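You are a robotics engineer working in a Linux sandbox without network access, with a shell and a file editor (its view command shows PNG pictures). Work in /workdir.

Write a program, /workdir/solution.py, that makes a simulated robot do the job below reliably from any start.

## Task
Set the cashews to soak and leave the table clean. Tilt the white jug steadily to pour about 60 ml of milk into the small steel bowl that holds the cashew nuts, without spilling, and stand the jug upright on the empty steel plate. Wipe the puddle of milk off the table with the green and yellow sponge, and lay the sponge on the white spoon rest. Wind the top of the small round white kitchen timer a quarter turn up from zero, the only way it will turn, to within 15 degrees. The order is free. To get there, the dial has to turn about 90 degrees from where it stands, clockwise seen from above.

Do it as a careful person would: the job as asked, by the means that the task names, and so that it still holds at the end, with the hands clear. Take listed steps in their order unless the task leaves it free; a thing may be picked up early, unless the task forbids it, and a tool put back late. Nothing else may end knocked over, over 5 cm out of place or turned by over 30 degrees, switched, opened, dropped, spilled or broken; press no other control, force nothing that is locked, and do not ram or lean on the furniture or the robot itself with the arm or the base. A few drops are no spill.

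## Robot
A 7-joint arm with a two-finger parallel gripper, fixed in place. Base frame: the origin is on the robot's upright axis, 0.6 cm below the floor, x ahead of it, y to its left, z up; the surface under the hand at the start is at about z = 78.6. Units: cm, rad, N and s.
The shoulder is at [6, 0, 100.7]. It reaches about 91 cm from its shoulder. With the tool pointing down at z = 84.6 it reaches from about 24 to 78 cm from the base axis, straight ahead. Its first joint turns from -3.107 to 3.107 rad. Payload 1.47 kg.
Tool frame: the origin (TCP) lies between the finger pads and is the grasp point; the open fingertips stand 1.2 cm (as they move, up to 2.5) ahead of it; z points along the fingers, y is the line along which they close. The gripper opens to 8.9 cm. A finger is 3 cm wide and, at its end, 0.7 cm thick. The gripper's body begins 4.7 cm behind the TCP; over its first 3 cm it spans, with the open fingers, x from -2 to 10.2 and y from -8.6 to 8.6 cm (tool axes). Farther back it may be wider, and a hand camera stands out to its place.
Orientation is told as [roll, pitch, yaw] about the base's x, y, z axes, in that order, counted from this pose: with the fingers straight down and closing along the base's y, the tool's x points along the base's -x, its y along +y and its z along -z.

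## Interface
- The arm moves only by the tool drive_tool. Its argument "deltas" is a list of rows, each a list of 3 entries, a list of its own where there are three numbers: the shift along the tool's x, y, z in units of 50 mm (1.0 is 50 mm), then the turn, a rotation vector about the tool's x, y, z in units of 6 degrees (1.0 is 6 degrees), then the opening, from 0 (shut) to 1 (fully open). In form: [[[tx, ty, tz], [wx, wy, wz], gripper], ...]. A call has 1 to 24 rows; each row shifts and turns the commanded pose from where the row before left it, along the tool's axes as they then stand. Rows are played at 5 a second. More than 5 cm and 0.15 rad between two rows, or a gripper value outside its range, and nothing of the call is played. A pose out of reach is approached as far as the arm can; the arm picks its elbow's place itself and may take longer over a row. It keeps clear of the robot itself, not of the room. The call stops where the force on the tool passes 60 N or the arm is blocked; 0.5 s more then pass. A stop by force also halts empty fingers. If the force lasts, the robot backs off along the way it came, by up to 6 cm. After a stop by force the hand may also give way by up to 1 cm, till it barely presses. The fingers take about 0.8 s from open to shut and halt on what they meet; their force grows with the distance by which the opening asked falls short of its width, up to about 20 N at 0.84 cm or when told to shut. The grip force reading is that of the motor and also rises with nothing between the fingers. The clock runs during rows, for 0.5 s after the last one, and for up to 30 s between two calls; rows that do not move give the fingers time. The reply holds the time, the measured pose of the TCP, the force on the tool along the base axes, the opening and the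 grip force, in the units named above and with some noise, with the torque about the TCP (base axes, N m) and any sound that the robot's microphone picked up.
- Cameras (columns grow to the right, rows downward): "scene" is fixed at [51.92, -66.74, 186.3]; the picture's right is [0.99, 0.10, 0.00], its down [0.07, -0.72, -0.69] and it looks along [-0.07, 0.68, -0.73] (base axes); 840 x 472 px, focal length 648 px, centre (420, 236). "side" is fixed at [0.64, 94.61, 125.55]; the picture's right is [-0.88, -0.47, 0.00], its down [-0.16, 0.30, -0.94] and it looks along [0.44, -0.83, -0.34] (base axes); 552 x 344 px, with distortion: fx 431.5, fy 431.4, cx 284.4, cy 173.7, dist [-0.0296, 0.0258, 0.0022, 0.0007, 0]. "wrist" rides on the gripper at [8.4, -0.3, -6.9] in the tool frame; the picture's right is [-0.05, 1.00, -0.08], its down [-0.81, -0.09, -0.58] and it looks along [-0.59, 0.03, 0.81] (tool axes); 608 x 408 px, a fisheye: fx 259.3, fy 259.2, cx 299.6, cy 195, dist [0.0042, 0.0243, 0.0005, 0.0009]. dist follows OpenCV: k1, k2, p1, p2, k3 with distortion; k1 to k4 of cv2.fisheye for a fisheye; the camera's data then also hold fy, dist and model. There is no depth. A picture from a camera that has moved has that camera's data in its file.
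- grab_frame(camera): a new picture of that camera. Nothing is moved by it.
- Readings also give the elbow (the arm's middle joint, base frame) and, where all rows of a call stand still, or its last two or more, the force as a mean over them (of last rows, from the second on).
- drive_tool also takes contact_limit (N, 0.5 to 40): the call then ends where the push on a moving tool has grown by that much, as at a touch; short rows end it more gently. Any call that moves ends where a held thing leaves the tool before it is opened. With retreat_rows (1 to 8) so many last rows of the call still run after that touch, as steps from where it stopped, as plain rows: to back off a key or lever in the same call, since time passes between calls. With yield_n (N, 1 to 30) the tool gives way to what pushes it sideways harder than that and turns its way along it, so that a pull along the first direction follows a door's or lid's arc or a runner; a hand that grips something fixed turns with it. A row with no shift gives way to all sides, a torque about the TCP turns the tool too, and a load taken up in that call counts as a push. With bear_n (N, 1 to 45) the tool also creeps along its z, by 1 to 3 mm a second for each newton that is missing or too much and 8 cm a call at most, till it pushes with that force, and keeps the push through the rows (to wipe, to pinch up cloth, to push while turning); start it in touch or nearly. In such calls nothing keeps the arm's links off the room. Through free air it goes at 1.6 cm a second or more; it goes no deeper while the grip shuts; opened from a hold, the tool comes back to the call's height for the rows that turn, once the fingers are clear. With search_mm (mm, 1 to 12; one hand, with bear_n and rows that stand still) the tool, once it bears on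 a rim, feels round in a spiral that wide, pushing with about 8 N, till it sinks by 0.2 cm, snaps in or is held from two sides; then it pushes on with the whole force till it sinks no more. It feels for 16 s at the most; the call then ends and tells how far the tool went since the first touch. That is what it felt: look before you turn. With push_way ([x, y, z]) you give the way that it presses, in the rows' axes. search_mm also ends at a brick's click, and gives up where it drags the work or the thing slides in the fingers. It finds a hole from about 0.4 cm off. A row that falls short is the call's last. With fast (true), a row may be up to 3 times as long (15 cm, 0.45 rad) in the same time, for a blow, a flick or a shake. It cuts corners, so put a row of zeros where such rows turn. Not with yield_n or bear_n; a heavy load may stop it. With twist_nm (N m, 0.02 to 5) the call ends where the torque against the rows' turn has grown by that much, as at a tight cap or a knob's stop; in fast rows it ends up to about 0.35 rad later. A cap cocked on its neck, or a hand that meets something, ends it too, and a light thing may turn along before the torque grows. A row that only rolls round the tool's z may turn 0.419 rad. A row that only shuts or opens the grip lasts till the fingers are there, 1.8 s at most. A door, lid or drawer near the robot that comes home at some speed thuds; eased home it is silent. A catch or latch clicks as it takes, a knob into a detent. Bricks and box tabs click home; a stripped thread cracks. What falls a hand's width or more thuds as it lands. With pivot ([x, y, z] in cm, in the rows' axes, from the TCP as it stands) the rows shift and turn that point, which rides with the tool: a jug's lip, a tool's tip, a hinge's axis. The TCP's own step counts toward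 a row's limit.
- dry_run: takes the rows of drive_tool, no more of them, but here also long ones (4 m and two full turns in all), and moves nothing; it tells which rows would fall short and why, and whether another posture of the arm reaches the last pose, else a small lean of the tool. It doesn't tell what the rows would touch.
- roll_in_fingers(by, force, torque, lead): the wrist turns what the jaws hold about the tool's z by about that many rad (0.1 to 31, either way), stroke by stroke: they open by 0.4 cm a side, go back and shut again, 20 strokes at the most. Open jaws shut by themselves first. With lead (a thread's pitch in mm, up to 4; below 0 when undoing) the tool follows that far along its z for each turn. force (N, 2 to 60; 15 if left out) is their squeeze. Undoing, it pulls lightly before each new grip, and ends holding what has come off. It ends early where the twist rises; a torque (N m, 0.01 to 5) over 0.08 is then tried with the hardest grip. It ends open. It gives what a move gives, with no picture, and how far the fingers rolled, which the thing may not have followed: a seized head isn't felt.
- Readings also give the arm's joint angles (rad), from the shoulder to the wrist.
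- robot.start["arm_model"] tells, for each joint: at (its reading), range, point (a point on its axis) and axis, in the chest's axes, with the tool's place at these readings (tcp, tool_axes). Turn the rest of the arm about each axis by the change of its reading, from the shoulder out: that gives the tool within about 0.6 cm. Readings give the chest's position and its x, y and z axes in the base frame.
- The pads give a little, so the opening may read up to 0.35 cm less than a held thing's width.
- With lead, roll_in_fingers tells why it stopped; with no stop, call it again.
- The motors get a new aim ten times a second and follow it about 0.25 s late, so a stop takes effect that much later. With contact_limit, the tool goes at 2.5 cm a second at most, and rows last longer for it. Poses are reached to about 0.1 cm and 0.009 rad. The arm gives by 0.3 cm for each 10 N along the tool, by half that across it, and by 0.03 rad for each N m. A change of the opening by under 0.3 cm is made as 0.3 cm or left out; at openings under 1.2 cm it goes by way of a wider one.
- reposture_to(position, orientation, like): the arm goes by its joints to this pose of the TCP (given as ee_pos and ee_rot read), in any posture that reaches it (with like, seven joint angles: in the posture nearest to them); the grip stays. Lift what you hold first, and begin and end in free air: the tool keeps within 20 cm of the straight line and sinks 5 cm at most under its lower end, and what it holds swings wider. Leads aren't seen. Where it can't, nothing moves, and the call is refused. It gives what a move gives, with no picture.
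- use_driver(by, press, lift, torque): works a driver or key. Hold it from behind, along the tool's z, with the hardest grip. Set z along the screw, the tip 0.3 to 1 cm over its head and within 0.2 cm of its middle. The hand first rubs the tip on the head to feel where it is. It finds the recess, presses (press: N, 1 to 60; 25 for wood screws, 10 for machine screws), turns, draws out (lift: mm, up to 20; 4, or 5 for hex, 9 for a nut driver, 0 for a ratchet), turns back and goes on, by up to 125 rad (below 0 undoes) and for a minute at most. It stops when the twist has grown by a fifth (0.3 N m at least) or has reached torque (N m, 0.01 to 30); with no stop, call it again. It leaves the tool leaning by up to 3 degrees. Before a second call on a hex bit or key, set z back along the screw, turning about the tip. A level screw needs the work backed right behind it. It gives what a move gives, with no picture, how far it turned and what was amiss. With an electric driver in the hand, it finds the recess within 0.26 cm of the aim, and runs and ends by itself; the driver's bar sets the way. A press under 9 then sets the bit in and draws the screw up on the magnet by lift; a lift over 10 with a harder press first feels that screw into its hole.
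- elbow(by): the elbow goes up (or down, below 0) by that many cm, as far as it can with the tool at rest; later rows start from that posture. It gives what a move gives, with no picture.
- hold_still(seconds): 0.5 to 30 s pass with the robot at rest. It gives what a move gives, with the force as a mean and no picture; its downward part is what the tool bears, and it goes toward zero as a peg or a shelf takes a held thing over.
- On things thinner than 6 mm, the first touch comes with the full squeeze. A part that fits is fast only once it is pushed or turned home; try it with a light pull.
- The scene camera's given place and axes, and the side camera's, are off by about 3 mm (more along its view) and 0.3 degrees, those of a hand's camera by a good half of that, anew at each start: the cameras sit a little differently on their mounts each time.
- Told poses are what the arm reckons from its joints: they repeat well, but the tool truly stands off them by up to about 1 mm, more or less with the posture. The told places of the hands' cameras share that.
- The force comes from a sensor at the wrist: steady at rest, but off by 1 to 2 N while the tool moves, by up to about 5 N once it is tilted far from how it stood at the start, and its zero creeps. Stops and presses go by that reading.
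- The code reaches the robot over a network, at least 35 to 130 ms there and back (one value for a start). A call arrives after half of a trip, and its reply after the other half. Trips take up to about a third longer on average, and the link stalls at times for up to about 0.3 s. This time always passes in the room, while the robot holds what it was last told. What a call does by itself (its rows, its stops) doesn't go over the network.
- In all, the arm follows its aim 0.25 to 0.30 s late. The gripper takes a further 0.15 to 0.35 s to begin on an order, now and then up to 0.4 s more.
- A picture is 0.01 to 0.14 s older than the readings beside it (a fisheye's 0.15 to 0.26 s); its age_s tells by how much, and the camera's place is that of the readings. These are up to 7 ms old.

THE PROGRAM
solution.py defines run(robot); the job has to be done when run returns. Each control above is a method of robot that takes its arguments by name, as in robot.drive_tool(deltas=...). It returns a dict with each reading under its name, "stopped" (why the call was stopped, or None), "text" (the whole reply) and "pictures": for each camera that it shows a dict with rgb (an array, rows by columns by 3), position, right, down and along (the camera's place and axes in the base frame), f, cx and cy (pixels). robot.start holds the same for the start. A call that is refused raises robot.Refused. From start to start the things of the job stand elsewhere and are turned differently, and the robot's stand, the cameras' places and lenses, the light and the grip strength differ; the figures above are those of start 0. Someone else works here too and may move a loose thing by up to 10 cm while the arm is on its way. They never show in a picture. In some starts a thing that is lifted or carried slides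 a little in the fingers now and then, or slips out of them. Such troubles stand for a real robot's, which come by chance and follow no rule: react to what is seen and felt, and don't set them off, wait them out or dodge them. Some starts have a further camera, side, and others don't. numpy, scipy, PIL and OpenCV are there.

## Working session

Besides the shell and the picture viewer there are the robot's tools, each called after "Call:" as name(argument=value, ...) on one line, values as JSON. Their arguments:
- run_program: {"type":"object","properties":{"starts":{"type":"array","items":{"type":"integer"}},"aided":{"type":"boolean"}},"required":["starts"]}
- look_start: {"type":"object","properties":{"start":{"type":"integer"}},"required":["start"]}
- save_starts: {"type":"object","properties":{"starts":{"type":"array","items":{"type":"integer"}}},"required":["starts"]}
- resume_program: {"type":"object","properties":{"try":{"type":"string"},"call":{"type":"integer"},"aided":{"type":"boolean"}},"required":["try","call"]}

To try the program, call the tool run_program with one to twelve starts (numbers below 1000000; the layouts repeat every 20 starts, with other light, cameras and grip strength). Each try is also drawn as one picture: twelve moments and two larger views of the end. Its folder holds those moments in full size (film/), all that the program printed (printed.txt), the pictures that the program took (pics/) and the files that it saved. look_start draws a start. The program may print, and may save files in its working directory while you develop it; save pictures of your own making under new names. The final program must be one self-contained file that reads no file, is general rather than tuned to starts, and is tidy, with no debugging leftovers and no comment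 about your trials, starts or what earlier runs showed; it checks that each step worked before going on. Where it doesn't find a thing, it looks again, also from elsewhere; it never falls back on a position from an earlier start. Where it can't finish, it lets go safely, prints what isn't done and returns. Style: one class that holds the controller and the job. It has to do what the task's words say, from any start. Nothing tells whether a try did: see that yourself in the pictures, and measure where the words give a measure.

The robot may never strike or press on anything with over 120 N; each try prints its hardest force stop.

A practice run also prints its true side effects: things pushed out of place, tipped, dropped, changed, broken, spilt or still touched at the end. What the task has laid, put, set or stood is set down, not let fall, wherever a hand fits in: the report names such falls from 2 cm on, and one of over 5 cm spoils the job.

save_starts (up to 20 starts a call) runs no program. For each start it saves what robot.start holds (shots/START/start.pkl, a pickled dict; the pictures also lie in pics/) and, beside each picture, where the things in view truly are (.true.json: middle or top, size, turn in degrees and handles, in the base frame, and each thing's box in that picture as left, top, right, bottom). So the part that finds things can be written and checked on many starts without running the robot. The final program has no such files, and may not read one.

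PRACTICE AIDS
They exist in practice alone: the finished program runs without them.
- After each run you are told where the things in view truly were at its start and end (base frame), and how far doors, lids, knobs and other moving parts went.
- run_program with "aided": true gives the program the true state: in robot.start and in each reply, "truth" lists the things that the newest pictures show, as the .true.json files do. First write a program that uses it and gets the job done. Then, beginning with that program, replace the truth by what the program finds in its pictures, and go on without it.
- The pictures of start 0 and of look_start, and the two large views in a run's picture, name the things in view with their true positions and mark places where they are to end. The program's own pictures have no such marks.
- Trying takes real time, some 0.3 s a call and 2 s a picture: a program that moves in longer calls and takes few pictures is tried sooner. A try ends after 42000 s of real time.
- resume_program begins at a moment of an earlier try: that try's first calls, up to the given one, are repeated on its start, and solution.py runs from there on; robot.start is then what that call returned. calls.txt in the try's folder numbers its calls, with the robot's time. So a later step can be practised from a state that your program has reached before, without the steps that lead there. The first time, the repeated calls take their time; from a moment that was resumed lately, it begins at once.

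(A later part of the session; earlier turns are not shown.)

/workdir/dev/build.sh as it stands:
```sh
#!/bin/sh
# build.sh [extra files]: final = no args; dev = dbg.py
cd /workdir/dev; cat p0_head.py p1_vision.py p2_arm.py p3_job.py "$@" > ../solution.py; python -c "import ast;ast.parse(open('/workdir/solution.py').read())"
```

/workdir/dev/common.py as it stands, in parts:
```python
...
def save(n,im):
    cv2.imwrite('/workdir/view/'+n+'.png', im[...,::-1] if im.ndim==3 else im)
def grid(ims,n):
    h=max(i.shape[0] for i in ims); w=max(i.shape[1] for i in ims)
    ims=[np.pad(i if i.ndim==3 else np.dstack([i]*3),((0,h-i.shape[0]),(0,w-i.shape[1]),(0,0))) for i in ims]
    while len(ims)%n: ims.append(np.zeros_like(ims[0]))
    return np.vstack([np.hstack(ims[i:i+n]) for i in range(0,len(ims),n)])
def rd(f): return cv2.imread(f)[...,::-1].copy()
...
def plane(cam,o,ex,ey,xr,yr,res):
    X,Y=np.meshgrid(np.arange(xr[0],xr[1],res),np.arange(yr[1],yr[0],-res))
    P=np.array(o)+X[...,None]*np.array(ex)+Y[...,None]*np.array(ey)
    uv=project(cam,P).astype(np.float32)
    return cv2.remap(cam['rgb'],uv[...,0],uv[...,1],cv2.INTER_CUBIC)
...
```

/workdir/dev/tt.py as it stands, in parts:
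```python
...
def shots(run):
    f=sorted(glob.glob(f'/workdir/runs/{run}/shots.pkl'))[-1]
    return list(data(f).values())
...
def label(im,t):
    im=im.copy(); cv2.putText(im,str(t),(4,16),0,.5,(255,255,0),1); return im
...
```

```bash
cd /workdir/dev; mkdir -p old/v9; cp p[0-3]*.py old/v9; cd ../runs; grep -n "True\|RAISED\|pour_milk\|!!st\|sound" 038_start85/log.txt 038_start101/log.txt 038_start113/log.txt| cut -c1-200; cd ../dev; python - <<'E'
from tt import *
ims=[]
for d in sorted(glob.glob('/workdir/runs/038*')):
    n=d.split('/')[-1]; S=[p for p in shots(n) if p['by']==['splash']]
    p=S[0]; b=p['places']['bowl']
    import common
    ims.append(label(np.hstack([common.plane(q,b[:3],[1,0,0],[0,1,0],(-13,13),(-13,13),.115) for q in S]),n))
save('a',grid(ims,4))
E
```

```text
038_start85/log.txt:8:66.6 #10 check_hold -> True [-0.46, 0.01, -8.94, -0.01, -0.1, -0.01] op 6.2 23.8 fit [-0.46, 0.01, -8.94, -0.01, -0.1, -0.01]
038_start85/log.txt:11:73.0 lift jug !!RAISED RuntimeError('the jug has slid in the fingers')
038_start85/log.txt:12:73.0 pour_milk !!RAISED RuntimeError('the jug has slid in the fingers')
038_start85/log.txt:13:73.0 soak_cashews !!RAISED RuntimeError('the jug has slid in the fingers')
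038_start85/log.txt:19:104.8 #16 check_hold -> True [-0.44, -0.05, -8.6, -0.01, -0.1, 0.0] op 6.28 23.8 fit [-0.44, -0.05, -8.6, -0.01, -0.1, 0.0]
038_start85/log.txt:22:111.6 lift jug !!RAISED RuntimeError('the jug has slid in the fingers')
038_start85/log.txt:23:111.6 pour_milk !!RAISED RuntimeError('the jug has slid in the fingers')
038_start85/log.txt:24:111.6 soak_cashews !!RAISED RuntimeError('the jug has slid in the fingers')
038_start85/log.txt:32:  !!stopped stopped in row 7: the held thing left the tool; the commanded pose is now the measured one [57.67, -2.96, 88.55] [0.0, -0.1, -0.3] 5.0 0.1
038_start85/log.txt:33:152.0 carry !!RAISED RuntimeError('the jug has slipped out')
038_start85/log.txt:34:152.0 bring_jug_to_bowl 1.04 !!RAISED RuntimeError('the jug has slipped out')
038_start85/log.txt:35:152.0 pour_milk !!RAISED RuntimeError('the jug has slipped out')
038_start85/log.txt:36:152.0 soak_cashews !!RAISED RuntimeError('the jug has slipped out')
038_start85/log.txt:51:219.9 #31 pour_milk -> 
038_start101/log.txt:17:101.5 #14 pour_milk -> 
038_start101/log.txt:18:108.8 #15 check_hold -> True [-0.41, 0.06, -6.47, -0.0, -0.07, 0.0] op 7.08 22.9 fit [-0.41, 0.06, -6.47, -0.0, -0.07, 0.0]
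038_start101/log.txt:19:113.8 #16 check_hold -> True [-0.55, 0.06, -7.03, -0.0, -0.1, 0.0] op 6.89 22.5 fit [-0.55, 0.06, -7.03, -0.0, -0.1, 0.0]
038_start101/log.txt:20:116.4 #17 check_hold -> True [-0.59, 0.06, -7.43, 0.01, -0.1, 0.0] op 6.72 23.3 fit [-0.59, 0.06, -7.43, 0.01, -0.1, 0.0]
038_start113/log.txt:10:74.2 #11 check_hold -> True [-0.29, 0.02, -6.51, -0.01, -0.02, -0.0] op 7.13 27.4 fit [-0.29, 0.02, -6.51, -0.01, -0.02, -0.0]
038_start113/log.txt:19:96.0 #16 check_hold -> True [-0.64, 0.02, -6.79, -0.0, -0.08, -0.0] op 7.01 28.0 fit [-0.64, 0.02, -6.79, -0.0, -0.08, -0.0]
038_start113/log.txt:20:99.7 #16 pour_milk -> 
```

View /workdir/view/a.png

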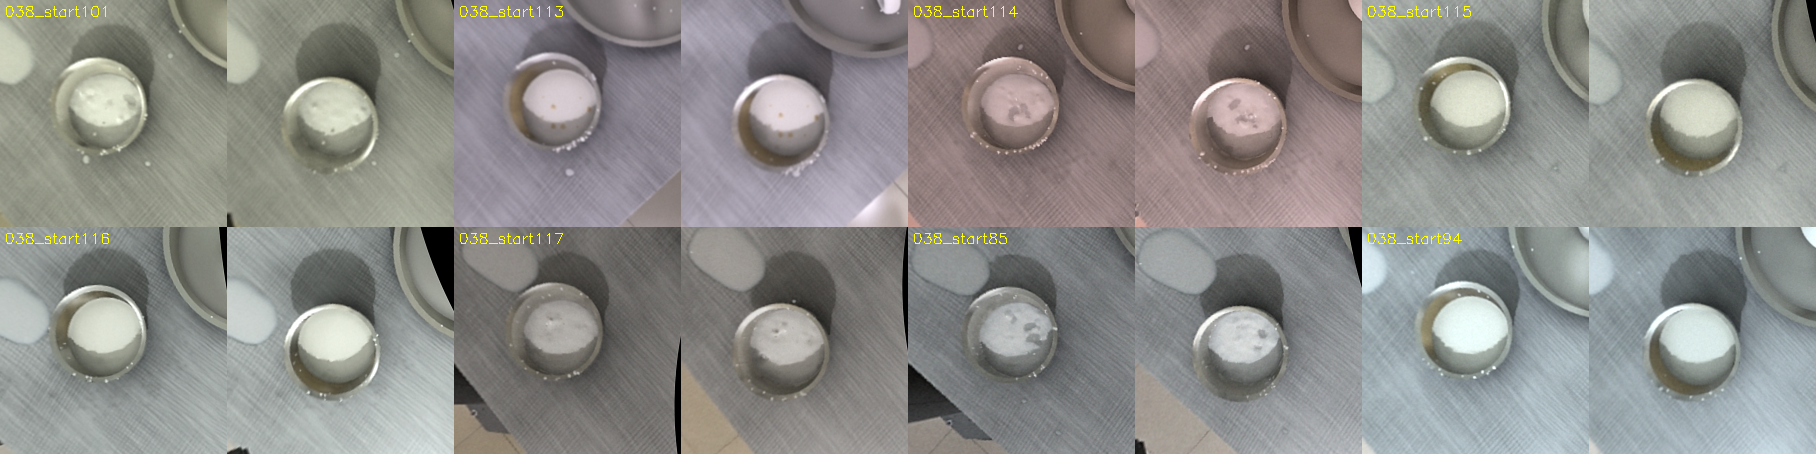

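```bash
cd /workdir/dev; ./build.sh; cp ../solution.py old/v9/solution.py; md5sum ../solution.py; grep -c "dev only" ../solution.py; awk 'length>120' ../solution.py
```

```text
017661178fce3f183ca3bd8f697fcf26  ../solution.py
0
```

Call:
run_program(starts=[118,119,120,121,122,123,124,125,126,127,128,129], aided=false)

```text
start 118: the program ran to its end; ended at 274 s after 180 calls; force stops 0; side effects: none; picture: runs/039_start118/film.png
truly, at the start (base frame, cm): milk jug middle [45.5, -35.9, 82.1], turned 142.0 degrees; cashew bowl middle [33.4, -19.7, 79.2], turned -160.0 degrees; steel serving plate middle [63.3, -23.0, 78.3], turned -100.0 degrees; sponge middle [45.9, 7.1, 78.8]; spoon rest middle [66.3, -5.4, 78.6], turned -171.0 degrees; dial middle [29.2, 26.0, 81.9], turned to 0.0 degrees (shut 0.0, open 355.0); cashew middle [35.4, -18.9, 77.9], turned 40.0 degrees; cashew middle [34.1, -19.1, 78.1], turned 43.0 degrees; cashew middle [32.7, -17.8, 77.9], turned 131.0 degrees; cashew middle [33.0, -19.9, 77.9], turned -133.0 degrees; cashew middle [34.1, -21.6, 77.9], turned -48.0 degrees; cashew middle [31.4, -20.6, 77.9], turned -142.0 degrees; plantain slice middle [58.9, 9.7, 78.5]; plantain slice middle [62.6, 8.8, 78.1]; plantain slice middle [60.7, 12.1, 78.9]; plantain slice middle [65.6, 6.6, 78.4]
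truly, at the end (base frame, cm): milk jug middle [62.9, -23.6, 82.5], turned -119.0 degrees; cashew bowl middle [33.4, -19.7, 79.2], turned -160.0 degrees; steel serving plate middle [63.3, -23.0, 78.3], turned -100.0 degrees; sponge middle [64.7, -6.4, 80.3]; spoon rest middle [66.3, -5.8, 78.6], turned -171.0 degrees; dial middle [29.7, 26.5, 81.9], turned to 93.4 degrees (shut 0.0, open 355.0); kitchen timer middle [29.7, 26.5, 78.9], turned 91.0 degrees; power key middle [53.7, 37.2, 83.1], slid to -0.0 (shut 0.0, open 0.1); menu key middle [53.6, 39.8, 83.1], slid to -0.0 (shut 0.0, open 0.1); up key middle [53.5, 42.2, 83.1], slid to -0.0 (shut 0.0, open 0.1); plantain slice middle [60.3, 15.0, 78.1]; plantain slice middle [58.9, 9.7, 78.5]; plantain slice middle [60.7, 12.1, 78.9]; plantain slice middle [62.4, 16.0, 79.2]; plantain slice middle [64.4, 18.2, 78.3]; yellow bowl middle [64.2, 12.5, 79.7], turned -87.0 degrees
truly, parts that move: dial turns from 0 (shut) to 355 (open) degrees: 0 at the start, 0 to 94.8 on the way, 93.4 at the end; down key slides from 0 (shut) to 1 (open) mm: -0 at the start, -0 to -0 on the way, -0 at the end; up key slides from 0 (shut) to 1 (open) mm: -0 at the start, -0 to -0 on the way, -0 at the end; timer key slides from 0 (shut) to 1 (open) mm: -0 at the start, -0 to -0 on the way, -0 at the end; menu key slides from 0 (shut) to 1 (open) mm: -0 at the start, -0 to -0 on the way, -0 at the end; power key slides from 0 (shut) to 1 (open) mm: -0 at the start, -0 to -0 on the way, -0 at the end; lock key slides from 0 (shut) to 1 (open) mm: -0 at the start, -0 to -0 on the way, -0 at the end
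poured 59 ml
wound the timer to 93 degrees
all done

start 119: the program ran to its end; ended at 265 s after 181 calls; force stops 0; side effects: none; picture: runs/039_start119/film.png
truly, at the start (base frame, cm): milk jug middle [46.2, -4.1, 83.9], turned 138.0 degrees; cashew bowl middle [47.0, 15.0, 80.9], turned 34.0 degrees; steel serving plate middle [64.1, 26.9, 80.1], turned -44.0 degrees; sponge middle [26.3, 42.5, 80.5]; spoon rest middle [54.6, 41.0, 80.3], turned -152.0 degrees; dial middle [10.8, 37.5, 83.6], turned to 0.0 degrees (shut 0.0, open 355.0); cashew middle [45.3, 13.7, 79.7], turned -126.0 degrees; cashew middle [46.5, 14.2, 79.8], turned -123.0 degrees; cashew middle [48.1, 13.3, 79.7], turned -35.0 degrees; cashew middle [47.4, 15.3, 79.7], turned 61.0 degrees; cashew middle [45.8, 16.6, 79.7], turned 146.0 degrees; cashew middle [48.7, 16.3, 79.7], turned 52.0 degrees
truly, at the end (base frame, cm): milk jug middle [64.3, 26.1, 84.3], turned -73.0 degrees; cashew bowl middle [47.0, 15.0, 80.9], turned 34.0 degrees; steel serving plate middle [64.1, 26.9, 80.1], turned -44.0 degrees; sponge middle [52.7, 40.3, 82.0]; spoon rest middle [54.6, 41.0, 80.3], turned -152.0 degrees; dial middle [10.9, 37.8, 83.6], turned to 93.6 degrees (shut 0.0, open 355.0); kitchen timer middle [10.9, 37.8, 80.6], turned 8.0 degrees; power key middle [15.0, 62.5, 84.8], slid to -0.0 (shut 0.0, open 0.1); plantain slice middle [35.0, 51.0, 79.8]; plantain slice middle [37.7, 46.1, 80.2]; plantain slice middle [37.3, 49.1, 80.6]; plantain slice middle [35.9, 53.1, 80.9]; plantain slice middle [35.8, 56.1, 80.0]; yellow bowl middle [39.6, 51.9, 81.4], turned -43.0 degrees; plantain slice middle [41.0, 48.1, 79.8]; plantain slice middle [39.7, 51.7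, 79.9]
truly, parts that move: dial turns from 0 (shut) to 355 (open) degrees: 0 at the start, 0 to 94.5 on the way, 93.6 at the end; power key slides from 0 (shut) to 1 (open) mm: -0 at the start, -0 to -0 on the way, -0 at the end; menu key slides from 0 (shut) to 1 (open) mm: -0 at the start, -0 to -0 on the way, -0 at the end; up key slides from 0 (shut) to 1 (open) mm: -0 at the start, -0 to -0 on the way, -0 at the end
poured 66 ml
wound the timer to 94 degrees
all done

start 120: the program ran to its end; ended at 260 s after 182 calls; force stops 0; side effects: none; picture: runs/039_start120/film.png
truly, at the start (base frame, cm): milk jug middle [61.3, 1.1, 83.6], turned -166.0 degrees; cashew bowl middle [50.1, 13.7, 80.6], turned -180.0 degrees; steel serving plate middle [70.8, 27.8, 79.8], turned -42.0 degrees; sponge middle [38.4, 38.8, 80.2]; spoon rest middle [59.7, 42.2, 80.0], turned -149.0 degrees; dial middle [25.7, 32.6, 83.4], turned to 0.0 degrees (shut 0.0, open 355.0); cashew middle [47.9, 13.6, 79.4], turned -162.0 degrees; cashew middle [49.6, 13.7, 79.4], turned -153.0 degrees; cashew middle [50.9, 14.1, 79.5], turned 24.0 degrees; cashew middle [50.0, 15.8, 79.4], turned 112.0 degrees; cashew middle [50.1, 11.7, 79.4], turned -68.0 degrees; cashew middle [52.2, 13.8, 79.4], turned 21.0 degrees; kitchen timer middle [25.7, 32.6, 80.3], turned 8.0 degrees; plantain slice middle [45.0, 48.1, 79.9]
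truly, at the end (base frame, cm): milk jug middle [69.3, 26.4, 84.0], turned -74.0 degrees; cashew bowl middle [50.1, 13.7, 80.6], turned -180.0 degrees; steel serving plate middle [70.8, 27.8, 79.8], turned -42.0 degrees; sponge middle [58.0, 41.5, 81.7]; spoon rest middle [59.7, 42.2, 80.0], turned -149.0 degrees; dial middle [25.8, 32.9, 83.4], turned to 93.5 degrees (shut 0.0, open 355.0); kitchen timer middle [25.8, 32.9, 80.3], turned 7.0 degrees; plantain slice middle [45.0, 48.1, 79.9]; plantain slice middle [44.7, 51.1, 80.3]; plantain slice middle [42.5, 53.1, 79.5]; plantain slice middle [43.4, 55.1, 80.7]; cashew middle [48.9, 16.4, 79.6], turned 123.0 degrees; plantain slice middle [48.4, 49.9, 79.5]; yellow bowl middle [47.1, 53.7, 81.2], turned -45.0 degrees; plantain slice middle [47.2, 53.5, 79.6]; cashew middle [50.0, 15.3, 79.6], turned 118.0 degrees
truly, parts that move: dial turns from 0 (shut) to 355 (open) degrees: 0 at the start, 0 to 94.4 on the way, 93.5 at the end; power key slides from 0 (shut) to 1 (open) mm: -0 at the start, -0 to -0 on the way, -0 at the end; menu key slides from 0 (shut) to 1 (open) mm: -0 at the start, -0 to -0 on the way, -0 at the end; up key slides from 0 (shut) to 1 (open) mm: -0 at the start, -0 to -0 on the way, -0 at the end; down key slides from 0 (shut) to 1 (open) mm: -0 at the start, -0 to -0 on the way, -0 at the end
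poured 65 ml
wound the timer to 94 degrees
all done

start 121: the program ran to its end; ended at 267 s after 173 calls; force stops 0; side effects: none; picture: runs/039_start121/film.png
truly, at the start (base frame, cm): milk jug middle [63.4, 5.1, 83.9], turned -74.0 degrees; cashew bowl middle [53.3, 13.0, 81.0], turned -38.0 degrees; steel serving plate middle [70.1, 27.2, 80.1], turned -47.0 degrees; sponge middle [22.4, 28.9, 80.6]; spoon rest middle [54.0, 37.2, 80.3], turned -146.0 degrees; dial middle [36.2, 38.6, 83.7], turned to 0.0 degrees (shut 0.0, open 355.0); kitchen timer middle [36.2, 38.6, 80.7], turned -105.0 degrees; cashew middle [51.6, 14.3, 79.7], turned 163.0 degrees; cashew middle [52.5, 13.2, 79.9], turned 166.0 degrees; cashew middle [54.5, 14.6, 79.7], turned 74.0 degrees; cashew middle [52.1, 11.4, 79.7], turned -106.0 degrees; cashew middle [53.7, 12.8, 79.7], turned -11.0 degrees; plantain slice middle [45.1, 46.9, 80.3]; cashew middle [55.1, 11.8, 79.7], turned -20.0 degrees; plantain slice middle [45.1, 49.9, 80.7]; plantain slice middle [48.7, 48.5, 79.9]
truly, at the end (base frame, cm): milk jug middle [69.5, 26.0, 84.3], turned -74.0 degrees; cashew bowl middle [53.3, 13.0, 81.0], turned -38.0 degrees; steel serving plate middle [70.1, 27.2, 80.1], turned -47.0 degrees; sponge middle [53.0, 35.6, 82.1]; spoon rest middle [54.3, 36.8, 80.4], turned -146.0 degrees; dial middle [36.3, 38.7, 83.7], turned to 93.1 degrees (shut 0.0, open 355.0); kitchen timer middle [36.3, 38.7, 80.7], turned -106.0 degrees; plantain slice middle [45.1, 46.9, 80.3]; plantain slice middle [45.1, 49.9, 80.7]; plantain slice middle [43.0, 52.0, 79.9]; plantain slice middle [44.1, 54.0, 81.0]; plantain slice middle [48.7, 48.5, 79.9]; yellow bowl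 middle [47.7, 52.4, 81.5], turned -49.0 degrees; plantain slice middle [47.7, 52.2, 79.9]; plantain slice middle [52.3, 48.6, 80.2]; plantain slice middle [52.2, 51.7, 80.9]
truly, parts that move: dial turns from 0 (shut) to 355 (open) degrees: 0 at the start, 0 to 94.3 on the way, 93.1 at the end; power key slides from 0 (shut) to 1 (open) mm: -0 at the start, -0 to -0 on the way, -0 at the end; menu key slides from 0 (shut) to 1 (open) mm: -0 at the start, -0 to -0 on the way, -0 at the end; up key slides from 0 (shut) to 1 (open) mm: -0 at the start, -0 to -0 on the way, -0 at the end; down key slides from 0 (shut) to 1 (open) mm: -0 at the start, -0 to -0 on the way, -0 at the end
poured 65 ml
wound the timer to 94 degrees
all done

start 122: the program ran to its end; ended at 263 s after 183 calls; force stops 0; side effects: none; picture: runs/039_start122/film.png
truly, at the start (base frame, cm): milk jug middle [51.5, -9.7, 83.5], turned -89.0 degrees; cashew bowl middle [53.9, 12.6, 80.5], turned 88.0 degrees; steel serving plate middle [66.9, 23.1, 79.7], turned -53.0 degrees; sponge middle [16.3, 33.0, 80.1]; spoon rest middle [57.8, 38.3, 79.9], turned -141.0 degrees; dial middle [23.9, 43.8, 83.3], turned to 0.0 degrees (shut 0.0, open 355.0); cashew middle [51.8, 12.7, 79.3], turned -160.0 degrees; cashew middle [53.8, 10.5, 79.3], turned -72.0 degrees; cashew middle [54.1, 11.8, 79.4], turned -69.0 degrees; cashew middle [53.8, 13.1, 79.3], turned 114.0 degrees; cashew middle [53.8, 14.8, 79.3], turned 105.0 degrees; cashew middle [55.9, 12.6, 79.3], turned 19.0 degrees
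truly, at the end (base frame, cm): milk jug middle [67.1, 22.4, 83.9], turned -76.0 degrees; cashew bowl middle [53.9, 12.6, 80.5], turned 88.0 degrees; steel serving plate middle [66.9, 23.1, 79.7], turned -53.0 degrees; sponge middle [56.9, 36.6, 81.6]; spoon rest middle [58.1, 37.9, 79.9], turned -141.0 degrees; dial middle [23.9, 44.0, 83.3], turned to 93.0 degrees (shut 0.0, open 355.0); kitchen timer middle [23.9, 44.0, 80.2], turned 19.0 degrees; power key middle [22.2, 64.1, 84.4], slid to -0.0 (shut 0.0, open 0.1); menu key middle [20.5, 66.0, 84.4], slid to -0.0 (shut 0.0, open 0.1); plantain slice middle [41.0, 50.6, 79.4]; plantain slice middle [43.1, 48.5, 80.2]; plantain slice middle [42.0, 52.6, 80.6]; plantain slice middle [43.1, 45.5, 79.8]; plantain slice middle [42.3, 55.6, 79.7]; yellow bowl middle [45.6, 51.0, 81.1], turned -49.0 degrees; plantain slice middle [45.7, 50.8, 79.5]
truly, parts that move: dial turns from 0 (shut) to 355 (open) degrees: 0 at the start, 0 to 94.1 on the way, 93 at the end; power key slides from 0 (shut) to 1 (open) mm: -0 at the start, -0 to -0 on the way, -0 at the end; menu key slides from 0 (shut) to 1 (open) mm: -0 at the start, -0 to -0 on the way, -0 at the end; up key slides from 0 (shut) to 1 (open) mm: -0 at the start, -0 to -0 on the way, -0 at the end; down key slides from 0 (shut) to 1 (open) mm: -0 at the start, -0 to -0 on the way, -0 at the end
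poured 65 ml
wound the timer to 93 degrees
all done

start 123: the program ran to its end; ended at 268 s after 180 calls; force stops 0; side effects: none; picture: runs/039_start123/film.png
truly, at the start (base frame, cm): milk jug middle [55.6, -0.6, 83.9], turned -47.0 degrees; cashew bowl middle [41.1, 10.6, 80.9], turned 36.0 degrees; steel serving plate middle [63.1, 27.0, 80.1], turned -28.0 degrees; sponge middle [19.8, 24.7, 80.5]; spoon rest middle [51.8, 40.9, 80.3], turned -133.0 degrees; dial middle [4.7, 54.5, 83.7], turned to 0.0 degrees (shut 0.0, open 355.0); plantain slice middle [36.6, 47.0, 80.2]; plantain slice middle [36.3, 50.0, 80.6]; plantain slice middle [40.0, 49.0, 79.8]; plantain slice middle [34.0, 51.9, 79.8]; plantain slice middle [34.8, 54.0, 81.0]; yellow bowl middle [38.5, 52.8, 81.5], turned -43.0 degrees; plantain slice middle [43.6, 49.4, 80.1]; cashew middle [39.9, 12.2, 79.7], turned 148.0 degrees; plantain slice middle [38.6, 52.6, 79.9]; plantain slice middle [43.1, 52.6, 80.9]
truly, at the end (base frame, cm): milk jug middle [63.5, 26.3, 84.3], turned -72.0 degrees; cashew bowl middle [41.1, 10.6, 80.9], turned 36.0 degrees; steel serving plate middle [63.1, 27.0, 80.1], turned -28.0 degrees; sponge middle [50.4, 39.9, 82.0]; spoon rest middle [51.8, 40.9, 80.3], turned -133.0 degrees; dial middle [4.6, 54.6, 83.7], turned to 93.0 degrees (shut 0.0, open 355.0); power key middle [13.9, 63.4, 84.8], slid to -0.0 (shut 0.0, open 0.1); menu key middle [12.1, 65.2, 84.8], slid to -0.0 (shut 0.0, open 0.1); kitchen timer middle [4.6, 54.6, 80.6], turned 120.0 degrees; up key middle [10.3, 66.8, 84.8], slid to -0.0 (shut 0.0, open 0.1); down key middle [2.0, 74.6, 84.8], slid to -0.0 (shut 0.0, open 0.1); timer key middle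 [0.3, 76.2, 84.8], slid to -0.0 (shut 0.0, open 0.1); lock key middle [-1.5, 77.9, 84.8], slid to -0.0 (shut 0.0, open 0.1); induction cooker middle [16.5, 82.4, 81.9], turned -43.0 degrees; red kadai pan middle [19.1, 85.5, 89.5], turned -43.0 degrees; plantain slice middle [34.8, 54.0, 81.0]
truly, parts that move: dial turns from 0 (shut) to 355 (open) degrees: 0 at the start, 0 to 94.3 on the way, 93 at the end; power key slides from 0 (shut) to 1 (open) mm: -0 at the start, -0 to -0 on the way, -0 at the end; menu key slides from 0 (shut) to 1 (open) mm: -0 at the start, -0 to -0 on the way, -0 at the end; up key slides from 0 (shut) to 1 (open) mm: -0 at the start, -0 to -0 on the way, -0 at the end; down key slides from 0 (shut) to 1 (open) mm: -0 at the start, -0 to -0 on the way, -0 at the end; timer key slides from 0 (shut) to 1 (open) mm: -0 at the start, -0 to -0 on the way, -0 at the end; lock key slides from 0 (shut) to 1 (open) mm: -0 at the start, -0 to -0 on the way, -0 at the end
poured 64 ml
wound the timer to 92 degrees
all done

start 124: the program ran to its end; ended at 270 s after 183 calls; force stops 0; side effects: none; picture: runs/039_start124/film.png
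truly, at the start (base frame, cm): milk jug middle [61.3, -4.7, 83.1], turned 142.0 degrees; cashew bowl middle [52.6, 5.7, 80.1], turned -56.0 degrees; steel serving plate middle [73.4, 16.4, 79.3], turned -63.0 degrees; sponge middle [25.7, 19.6, 79.7]; spoon rest middle [62.4, 30.0, 79.5], turned -136.0 degrees; dial middle [17.7, 51.9, 82.9], turned to 0.0 degrees (shut 0.0, open 355.0); plantain slice middle [47.9, 38.2, 79.4]; plantain slice middle [47.9, 41.2, 79.8]; plantain slice middle [46.9, 45.3, 80.2]; plantain slice middle [45.9, 43.3, 79.0]; yellow bowl middle [50.5, 43.7, 80.7], turned -50.0 degrees; plantain slice middle [51.5, 39.7, 79.0]; plantain slice middle [50.5, 43.4, 79.1]; plantain slice middle [47.2, 48.3, 79.3]; plantain slice middle [50.5, 47.2, 79.6]; power key middle [27.3, 57.1, 84.0], slid to -0.0 (shut 0.0, open 0.1)
truly, at the end (base frame, cm): milk jug middle [72.9, 15.5, 83.5], turned -83.0 degrees; cashew bowl middle [52.6, 5.7, 80.1], turned -56.0 degrees; steel serving plate middle [73.4, 16.4, 79.3], turned -63.0 degrees; sponge middle [61.0, 29.0, 81.2]; spoon rest middle [62.3, 30.0, 79.5], turned -136.0 degrees; dial middle [18.2, 52.4, 82.9], turned to 92.8 degrees (shut 0.0, open 355.0); menu key middle [25.6, 59.0, 84.0], slid to -0.0 (shut 0.0, open 0.1); power key middle [27.3, 57.1, 84.0], slid to -0.0 (shut 0.0, open 0.1); up key middle [24.1, 60.9, 84.0], slid to -0.0 (shut 0.0, open 0.1); kitchen timer middle [18.2, 52.4, 79.8], turned 7.0 degrees; down key middle [16.7, 69.6, 84.0], slid to -0.0 (shut 0.0, open 0.1); timer key middle [15.3, 71.4, 84.0], slid to -0.0 (shut 0.0, open 0.1); lock key middle [13.7, 73.3, 84.0], slid to -0.0 (shut 0.0, open 0.1); induction cooker middle [32.1, 75.6, 81.1], turned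 -50.0 degrees; red kadai pan middle [35.0, 78.4, 88.7], turned -50.0 degrees; plantain slice middle [46.9, 45.3, 80.2]
truly, parts that move: dial turns from 0 (shut) to 355 (open) degrees: 0 at the start, 0 to 94 on the way, 92.8 at the end; power key slides from 0 (shut) to 1 (open) mm: -0 at the start, -0 to -0 on the way, -0 at the end; menu key slides from 0 (shut) to 1 (open) mm: -0 at the start, -0 to -0 on the way, -0 at the end; up key slides from 0 (shut) to 1 (open) mm: -0 at the start, -0 to -0 on the way, -0 at the end; down key slides from 0 (shut) to 1 (open) mm: -0 at the start, -0 to -0 on the way, -0 at the end; timer key slides from 0 (shut) to 1 (open) mm: -0 at the start, -0 to -0 on the way, -0 at the end; lock key slides from 0 (shut) to 1 (open) mm: -0 at the start, -0 to -0 on the way, -0 at the end
poured 63 ml
wound the timer to 93 degrees
all done

start 125: the program ran to its end; ended at 264 s after 179 calls; force stops 0; side effects: none; picture: runs/039_start125/film.png
truly, at the start (base frame, cm): milk jug middle [57.0, -3.9, 82.8], turned 151.0 degrees; cashew bowl middle [45.0, 7.7, 79.9], turned -62.0 degrees; steel serving plate middle [64.8, 24.1, 79.0], turned -40.0 degrees; sponge middle [14.1, 32.3, 79.5]; spoon rest middle [54.5, 39.4, 79.3], turned -134.0 degrees; dial middle [1.3, 43.7, 82.6], turned to 0.0 degrees (shut 0.0, open 355.0); cashew middle [43.9, 9.5, 78.6], turned 138.0 degrees; cashew middle [44.3, 8.2, 78.8], turned 142.0 degrees; cashew middle [46.7, 8.7, 78.6], turned 50.0 degrees; cashew middle [45.3, 7.3, 78.6], turned -35.0 degrees; cashew middle [43.2, 6.7, 78.6], turned -130.0 degrees; cashew middle [46.1, 5.8, 78.6], turned -44.0 degrees; plantain slice middle [38.6, 43.9, 79.2];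 plantain slice middle [41.9, 45.9, 78.8]; plantain slice middle [38.2, 46.9, 79.6]; plantain slice middle [45.5, 46.4, 79.1]
truly, at the end (base frame, cm): milk jug middle [65.1, 23.4, 83.2], turned -75.0 degrees; cashew bowl middle [45.0, 7.7, 79.9], turned -62.0 degrees; steel serving plate middle [64.8, 24.1, 79.0], turned -40.0 degrees; sponge middle [53.9, 37.8, 81.0]; spoon rest middle [54.8, 39.2, 79.3], turned -134.0 degrees; dial middle [1.3, 44.3, 82.6], turned to 89.3 degrees (shut 0.0, open 355.0); kitchen timer middle [1.3, 44.3, 79.6], turned 118.0 degrees; power key middle [15.7, 59.9, 83.8], slid to -0.0 (shut 0.0, open 0.1); menu key middle [13.7, 61.6, 83.8], slid to -0.0 (shut 0.0, open 0.1); up key middle [12.0, 63.2, 83.8], slid to -0.0 (shut 0.0, open 0.1); down key middle [3.5, 70.9, 83.8], slid to -0.0 (shut 0.0, open 0.1); timer key middle [1.8, 72.4, 83.8], slid to -0.0 (shut 0.0, open 0.1); lock key middle [0.0, 74.1, 83.8], slid to -0.0 (shut 0.0, open 0.1); plantain slice middle [35.9, 48.7, 78.8]; plantain slice middle [36.7, 50.8, 79.9]; plantain slice middle [38.2, 46.9, 79.6]
truly, parts that move: dial turns from 0 (shut) to 355 (open) degrees: 0 at the start, 0 to 90.4 on the way, 89.3 at the end; power key slides from 0 (shut) to 1 (open) mm: -0 at the start, -0 to -0 on the way, -0 at the end; menu key slides from 0 (shut) to 1 (open) mm: -0 at the start, -0 to -0 on the way, -0 at the end; up key slides from 0 (shut) to 1 (open) mm: -0 at the start, -0 to -0 on the way, -0 at the end; timer key slides from 0 (shut) to 1 (open) mm: -0 at the start, -0 to -0 on the way, -0 at the end; lock key slides from 0 (shut) to 1 (open) mm: -0 at the start, -0 to -0 on the way, -0 at the end; down key slides from 0 (shut) to 1 (open) mm: -0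 at the start, -0 to -0 on the way, -0 at the end
poured 66 ml
wound the timer to 89 degrees
all done

start 126: the program ran to its end; ended at 257 s after 172 calls; force stops 0; side effects: none; picture: runs/039_start126/film.png
truly, at the start (base frame, cm): milk jug middle [63.1, 11.0, 82.1], turned 2.0 degrees; cashew bowl middle [43.9, 7.3, 79.1], turned 50.0 degrees; steel serving plate middle [70.0, 28.8, 78.3], turned -34.0 degrees; sponge middle [28.6, 47.3, 78.7]; spoon rest middle [58.8, 43.1, 78.5], turned -137.0 degrees; dial middle [17.4, 52.1, 81.9], turned to 0.0 degrees (shut 0.0, open 355.0); cashew middle [42.6, 5.6, 77.9], turned -110.0 degrees; cashew middle [43.7, 6.5, 78.0], turned -106.0 degrees; cashew middle [45.5, 6.0, 77.9], turned -19.0 degrees; cashew middle [42.4, 8.5, 77.9], turned 162.0 degrees; cashew middle [44.2, 7.7, 77.9], turned 77.0 degrees; cashew middle [45.3, 9.0, 77.9], turned 68.0 degrees
truly, at the end (base frame, cm): milk jug middle [69.0, 27.4, 82.5], turned -73.0 degrees; cashew bowl middle [43.9, 7.3, 79.1], turned 50.0 degrees; steel serving plate middle [70.0, 28.8, 78.3], turned -34.0 degrees; sponge middle [57.2, 42.1, 80.2]; spoon rest middle [58.8, 43.1, 78.5], turned -137.0 degrees; dial middle [17.9, 53.0, 81.9], turned to 90.6 degrees (shut 0.0, open 355.0); kitchen timer middle [17.9, 53.0, 78.8], turned -90.0 degrees; power key middle [21.3, 66.6, 83.0], slid to -0.0 (shut 0.0, open 0.1); menu key middle [19.4, 68.5, 83.0], slid to -0.0 (shut 0.0, open 0.1); up key middle [17.7, 70.1, 83.0], slid to -0.0 (shut 0.0, open 0.1); down key middle [9.6, 78.2, 83.0], slid to -0.0 (shut 0.0, open 0.1); plantain slice middle [41.0, 54.6, 78.0]; plantain slice middle [41.9, 56.6, 79.2]; plantain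 slice middle [43.2, 52.6, 78.8]; timer key middle [8.0, 79.8, 83.0], slid to -0.0 (shut 0.0, open 0.1); plantain slice middle [41.9, 59.7, 78.3]
truly, parts that move: dial turns from 0 (shut) to 355 (open) degrees: 0 at the start, 0 to 91.9 on the way, 90.6 at the end; power key slides from 0 (shut) to 1 (open) mm: -0 at the start, -0 to -0 on the way, -0 at the end; menu key slides from 0 (shut) to 1 (open) mm: -0 at the start, -0 to -0 on the way, -0 at the end; up key slides from 0 (shut) to 1 (open) mm: -0 at the start, -0 to -0 on the way, -0 at the end; down key slides from 0 (shut) to 1 (open) mm: -0 at the start, -0 to -0 on the way, -0 at the end; timer key slides from 0 (shut) to 1 (open) mm: -0 at the start, -0 to -0 on the way, -0 at the end
poured 64 ml
wound the timer to 92 degrees
all done

start 127: the program ran to its end; ended at 276 s after 184 calls; force stops 0; side effects: none; picture: runs/039_start127/film.png
truly, at the start (base frame, cm): milk jug middle [59.1, 6.7, 82.1], turned 15.0 degrees; cashew bowl middle [53.2, 19.8, 79.1], turned -30.0 degrees; steel serving plate middle [68.4, 36.2, 78.3], turned -46.0 degrees; sponge middle [16.4, 36.7, 78.7]; spoon rest middle [55.4, 47.7, 78.5], turned -129.0 degrees; dial middle [3.4, 51.7, 81.9], turned to 0.0 degrees (shut 0.0, open 355.0); cashew middle [52.2, 18.0, 77.9], turned -99.0 degrees; cashew middle [51.3, 20.8, 77.9], turned 170.0 degrees; cashew middle [52.4, 19.9, 78.0], turned 174.0 degrees; cashew middle [53.7, 19.6, 77.9], turned -3.0 degrees; cashew middle [55.2, 18.8, 77.9], turned -12.0 degrees; cashew middle [54.2, 21.5, 77.9], turned 82.0 degrees
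truly, at the end (base frame, cm): milk jug middle [65.8, 33.8, 82.5], turned -67.0 degrees; cashew bowl middle [53.2, 19.8, 79.1], turned -30.0 degrees; steel serving plate middle [68.4, 36.2, 78.3], turned -46.0 degrees; sponge middle [54.8, 45.8, 80.3]; spoon rest middle [55.7, 47.4, 78.5], turned -129.0 degrees; dial middle [3.7, 52.3, 81.9], turned to 91.5 degrees (shut 0.0, open 355.0); kitchen timer middle [3.7, 52.3, 78.8], turned 35.0 degrees; power key middle [15.4, 67.1, 83.0], slid to -0.0 (shut 0.0, open 0.1); menu key middle [13.4, 68.7, 83.0], slid to -0.0 (shut 0.0, open 0.1); up key middle [11.5, 70.2, 83.0], slid to -0.0 (shut 0.0, open 0.1); timer key middle [0.9, 78.9, 83.0], slid to -0.0 (shut 0.0, open 0.1); lock key middle [-1.0, 80.5, 83.0], slid to -0.0 (shut 0.0, open 0.1); plantain slice middle [36.2, 57.0, 78.0]; plantain slice middle [36.9, 59.2, 79.2]; plantain slice middle [36.6, 62.2, 78.3]; plantain slice middle [38.6, 55.3, 78.8]
truly, parts that move: dial turns from 0 (shut) to 355 (open) degrees: 0 at the start, 0 to 92.6 on the way, 91.5 at the end; power key slides from 0 (shut) to 1 (open) mm: -0 at the start, -0 to -0 on the way, -0 at the end; menu key slides from 0 (shut) to 1 (open) mm: -0 at the start, -0 to -0 on the way, -0 at the end; up key slides from 0 (shut) to 1 (open) mm: -0 at the start, -0 to -0 on the way, -0 at the end; down key slides from 0 (shut) to 1 (open) mm: -0 at the start, -0 to -0 on the way, -0 at the end; timer key slides from 0 (shut) to 1 (open) mm: -0 at the start, -0 to -0 on the way, -0 at the end; lock key slides from 0 (shut) to 1 (open) mm: -0 at the start, -0 to -0 on the way, -0 at the end
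poured 63 ml
wound the timer to 91 degrees
all done

start 128: the program ran to its end; ended at 333 s after 239 calls; force stops 0; side effects: none; picture: runs/039_start128/film.png
truly, at the start (base frame, cm): milk jug middle [34.4, -23.8, 82.4], turned -74.0 degrees; cashew bowl middle [45.9, -21.7, 79.5], turned -89.0 degrees; steel serving plate middle [67.0, -23.5, 78.6], turned -73.0 degrees; sponge middle [32.8, 4.4, 79.0]; spoon rest middle [65.7, -5.5, 78.8], turned -163.0 degrees; dial middle [40.4, 36.6, 82.2], turned to 0.0 degrees (shut 0.0, open 355.0); plantain slice middle [58.5, 8.8, 78.8]; power key middle [52.1, 36.0, 83.3], slid to -0.0 (shut 0.0, open 0.1); plantain slice middle [60.2, 11.3, 79.2]; plantain slice middle [59.7, 14.2, 78.3]; kitchen timer middle [40.4, 36.6, 79.1], turned 171.0 degrees; plantain slice middle [61.7, 15.3, 79.5]; menu key middle [51.9, 38.6, 83.3], slid to -0.0 (shut 0.0, open 0.1); plantain slice middle [62.3, 8.1, 78.4]; yellow bowl middle [63.7, 11.9, 80.0], turned -84.0 degrees; up key middle [51.6, 41.0, 83.3], slid to -0.0 (shut 0.0, open 0.1)
truly, at the end (base frame, cm): milk jug middle [66.5, -24.4, 82.8], turned -119.0 degrees; cashew bowl middle [45.9, -21.7, 79.5], turned -89.0 degrees; steel serving plate middle [67.0, -23.5, 78.6], turned -73.0 degrees; sponge middle [64.0, -5.8, 80.6]; spoon rest middle [65.7, -5.5, 78.8], turned -163.0 degrees; dial middle [40.4, 36.6, 82.2], turned to 88.2 degrees (shut 0.0, open 355.0); menu key middle [51.9, 38.6, 83.3], slid to -0.0 (shut 0.0, open 0.1); power key middle [52.1, 36.0, 83.3], slid to -0.0 (shut 0.0, open 0.1); up key middle [51.6, 41.0, 83.3], slid to -0.0 (shut 0.0, open 0.1); kitchen timer middle [40.4, 36.6, 79.1], turned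 171.0 degrees; down key middle [50.5, 52.4, 83.3], slid to -0.0 (shut 0.0, open 0.1); timer key middle [50.2, 54.7, 83.3], slid to -0.0 (shut 0.0, open 0.1); lock key middle [50.0, 57.1, 83.3], slid to -0.0 (shut 0.0, open 0.1); induction cooker middle [66.5, 48.7, 80.4], turned -84.0 degrees; red kadai pan middle [70.5, 49.3, 88.0], turned -84.0 degrees; plantain slice middle [61.7, 15.3, 79.5]
truly, parts that move: dial turns from 0 (shut) to 355 (open) degrees: 0 at the start, 0 to 90 on the way, 88.2 at the end; power key slides from 0 (shut) to 1 (open) mm: -0 at the start, -0 to -0 on the way, -0 at the end; menu key slides from 0 (shut) to 1 (open) mm: -0 at the start, -0 to -0 on the way, -0 at the end; up key slides from 0 (shut) to 1 (open) mm: -0 at the start, -0 to -0 on the way, -0 at the end; down key slides from 0 (shut) to 1 (open) mm: -0 at the start, -0 to -0 on the way, -0 at the end; timer key slides from 0 (shut) to 1 (open) mm: -0 at the start, -0 to -0 on the way, -0 at the end; lock key slides from 0 (shut) to 1 (open) mm: -0 at the start, -0 to -0 on the way, -0 at the end
soak_cashews: the jug has slid in the fingers
soak_cashews: the jug has slid in the fingers
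poured 64 ml
wound the timer to 89 degrees
all done

start 129: the program ran to its end; ended at 281 s after 182 calls; force stops 0; side effects: none; picture: runs/039_start129/film.png
truly, at the start (base frame, cm): milk jug middle [38.1, -36.9, 82.4], turned 162.0 degrees; cashew bowl middle [45.6, -21.8, 79.5], turned 91.0 degrees; steel serving plate middle [67.1, -22.6, 78.6], turned -84.0 degrees; sponge middle [37.9, 3.1, 79.1]; spoon rest middle [66.4, -5.8, 78.9], turned -176.0 degrees; dial middle [38.0, 30.1, 82.2], turned to 0.0 degrees (shut 0.0, open 355.0); cashew middle [45.5, -19.6, 78.2], turned 109.0 degrees; cashew middle [45.6, -21.3, 78.2], turned 118.0 degrees; cashew middle [43.6, -21.9, 78.2], turned -157.0 degrees; cashew middle [46.0, -22.6, 78.4], turned -66.0 degrees; cashew middle [47.7, -21.7, 78.2], turned 22.0 degrees; cashew middle [45.7, -23.9, 78.2], turned -69.0 degrees; plantain slice middle [57.9, 9.0, 78.8]; plantain slice middle [61.7, 8.2, 78.4]; plantain slice middle [64.7, 6.2, 78.7]; plantain slice middle [59.6, 11.5, 79.2]
truly, at the end (base frame, cm): milk jug middle [66.9, -23.2, 82.8], turned -117.0 degrees; cashew bowl middle [45.6, -21.8, 79.5], turned 91.0 degrees; steel serving plate middle [67.1, -22.6, 78.6], turned -84.0 degrees; sponge middle [64.5, -5.5, 80.6]; spoon rest middle [66.4, -5.8, 78.9], turned -176.0 degrees; dial middle [39.0, 31.0, 82.2], turned to 85.5 degrees (shut 0.0, open 355.0); kitchen timer middle [39.0, 31.0, 79.2], turned 75.0 degrees; power key middle [51.9, 36.3, 83.4], slid to -0.0 (shut 0.0, open 0.1); menu key middle [51.7, 38.9, 83.4], slid to -0.0 (shut 0.0, open 0.1); up key middle [51.5, 41.3, 83.4], slid to -0.0 (shut 0.0, open 0.1); down key middle [50.5, 52.7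, 83.4], slid to -0.0 (shut 0.0, open 0.1); timer key middle [50.3, 55.0, 83.4], slid to -0.0 (shut 0.0, open 0.1); lock key middle [50.1, 57.5, 83.4], slid to -0.0 (shut 0.0, open 0.1); plantain slice middle [61.2, 15.4, 79.5]; plantain slice middle [59.2, 14.4, 78.4]; plantain slice middle [63.2, 17.7, 78.6]
truly, parts that move: dial turns from 0 (shut) to 355 (open) degrees: 0 at the start, 0 to 87 on the way, 85.5 at the end; down key slides from 0 (shut) to 1 (open) mm: -0 at the start, -0 to -0 on the way, -0 at the end; timer key slides from 0 (shut) to 1 (open) mm: -0 at the start, -0 to -0 on the way, -0 at the end; up key slides from 0 (shut) to 1 (open) mm: -0 at the start, -0 to -0 on the way, -0 at the end; lock key slides from 0 (shut) to 1 (open) mm: -0 at the start, -0 to -0 on the way, -0 at the end; menu key slides from 0 (shut) to 1 (open) mm: -0 at the start, -0 to -0 on the way, -0 at the end; power key slides from 0 (shut) to 1 (open) mm: -0 at the start, -0 to -0 on the way, -0 at the end
poured 65 ml
wound the timer to 85 degrees
all done
```

```bash
cd /workdir/dev; md5sum ../solution.py old/v9/solution.py ../runs/039_start118/solution.py; python - <<'E'
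from tt import *
ims=[]
for d in sorted(glob.glob('/workdir/runs/039*')):
    F=sorted(glob.glob(d+'/film/*')); ims.append(label(rd(F[-1])[20:380],d.split('/')[-1]))
save('a',grid(ims,3))
E
```

```text
017661178fce3f183ca3bd8f697fcf26  ../solution.py
017661178fce3f183ca3bd8f697fcf26  old/v9/solution.py
017661178fce3f183ca3bd8f697fcf26  ../runs/039_start118/solution.py
```

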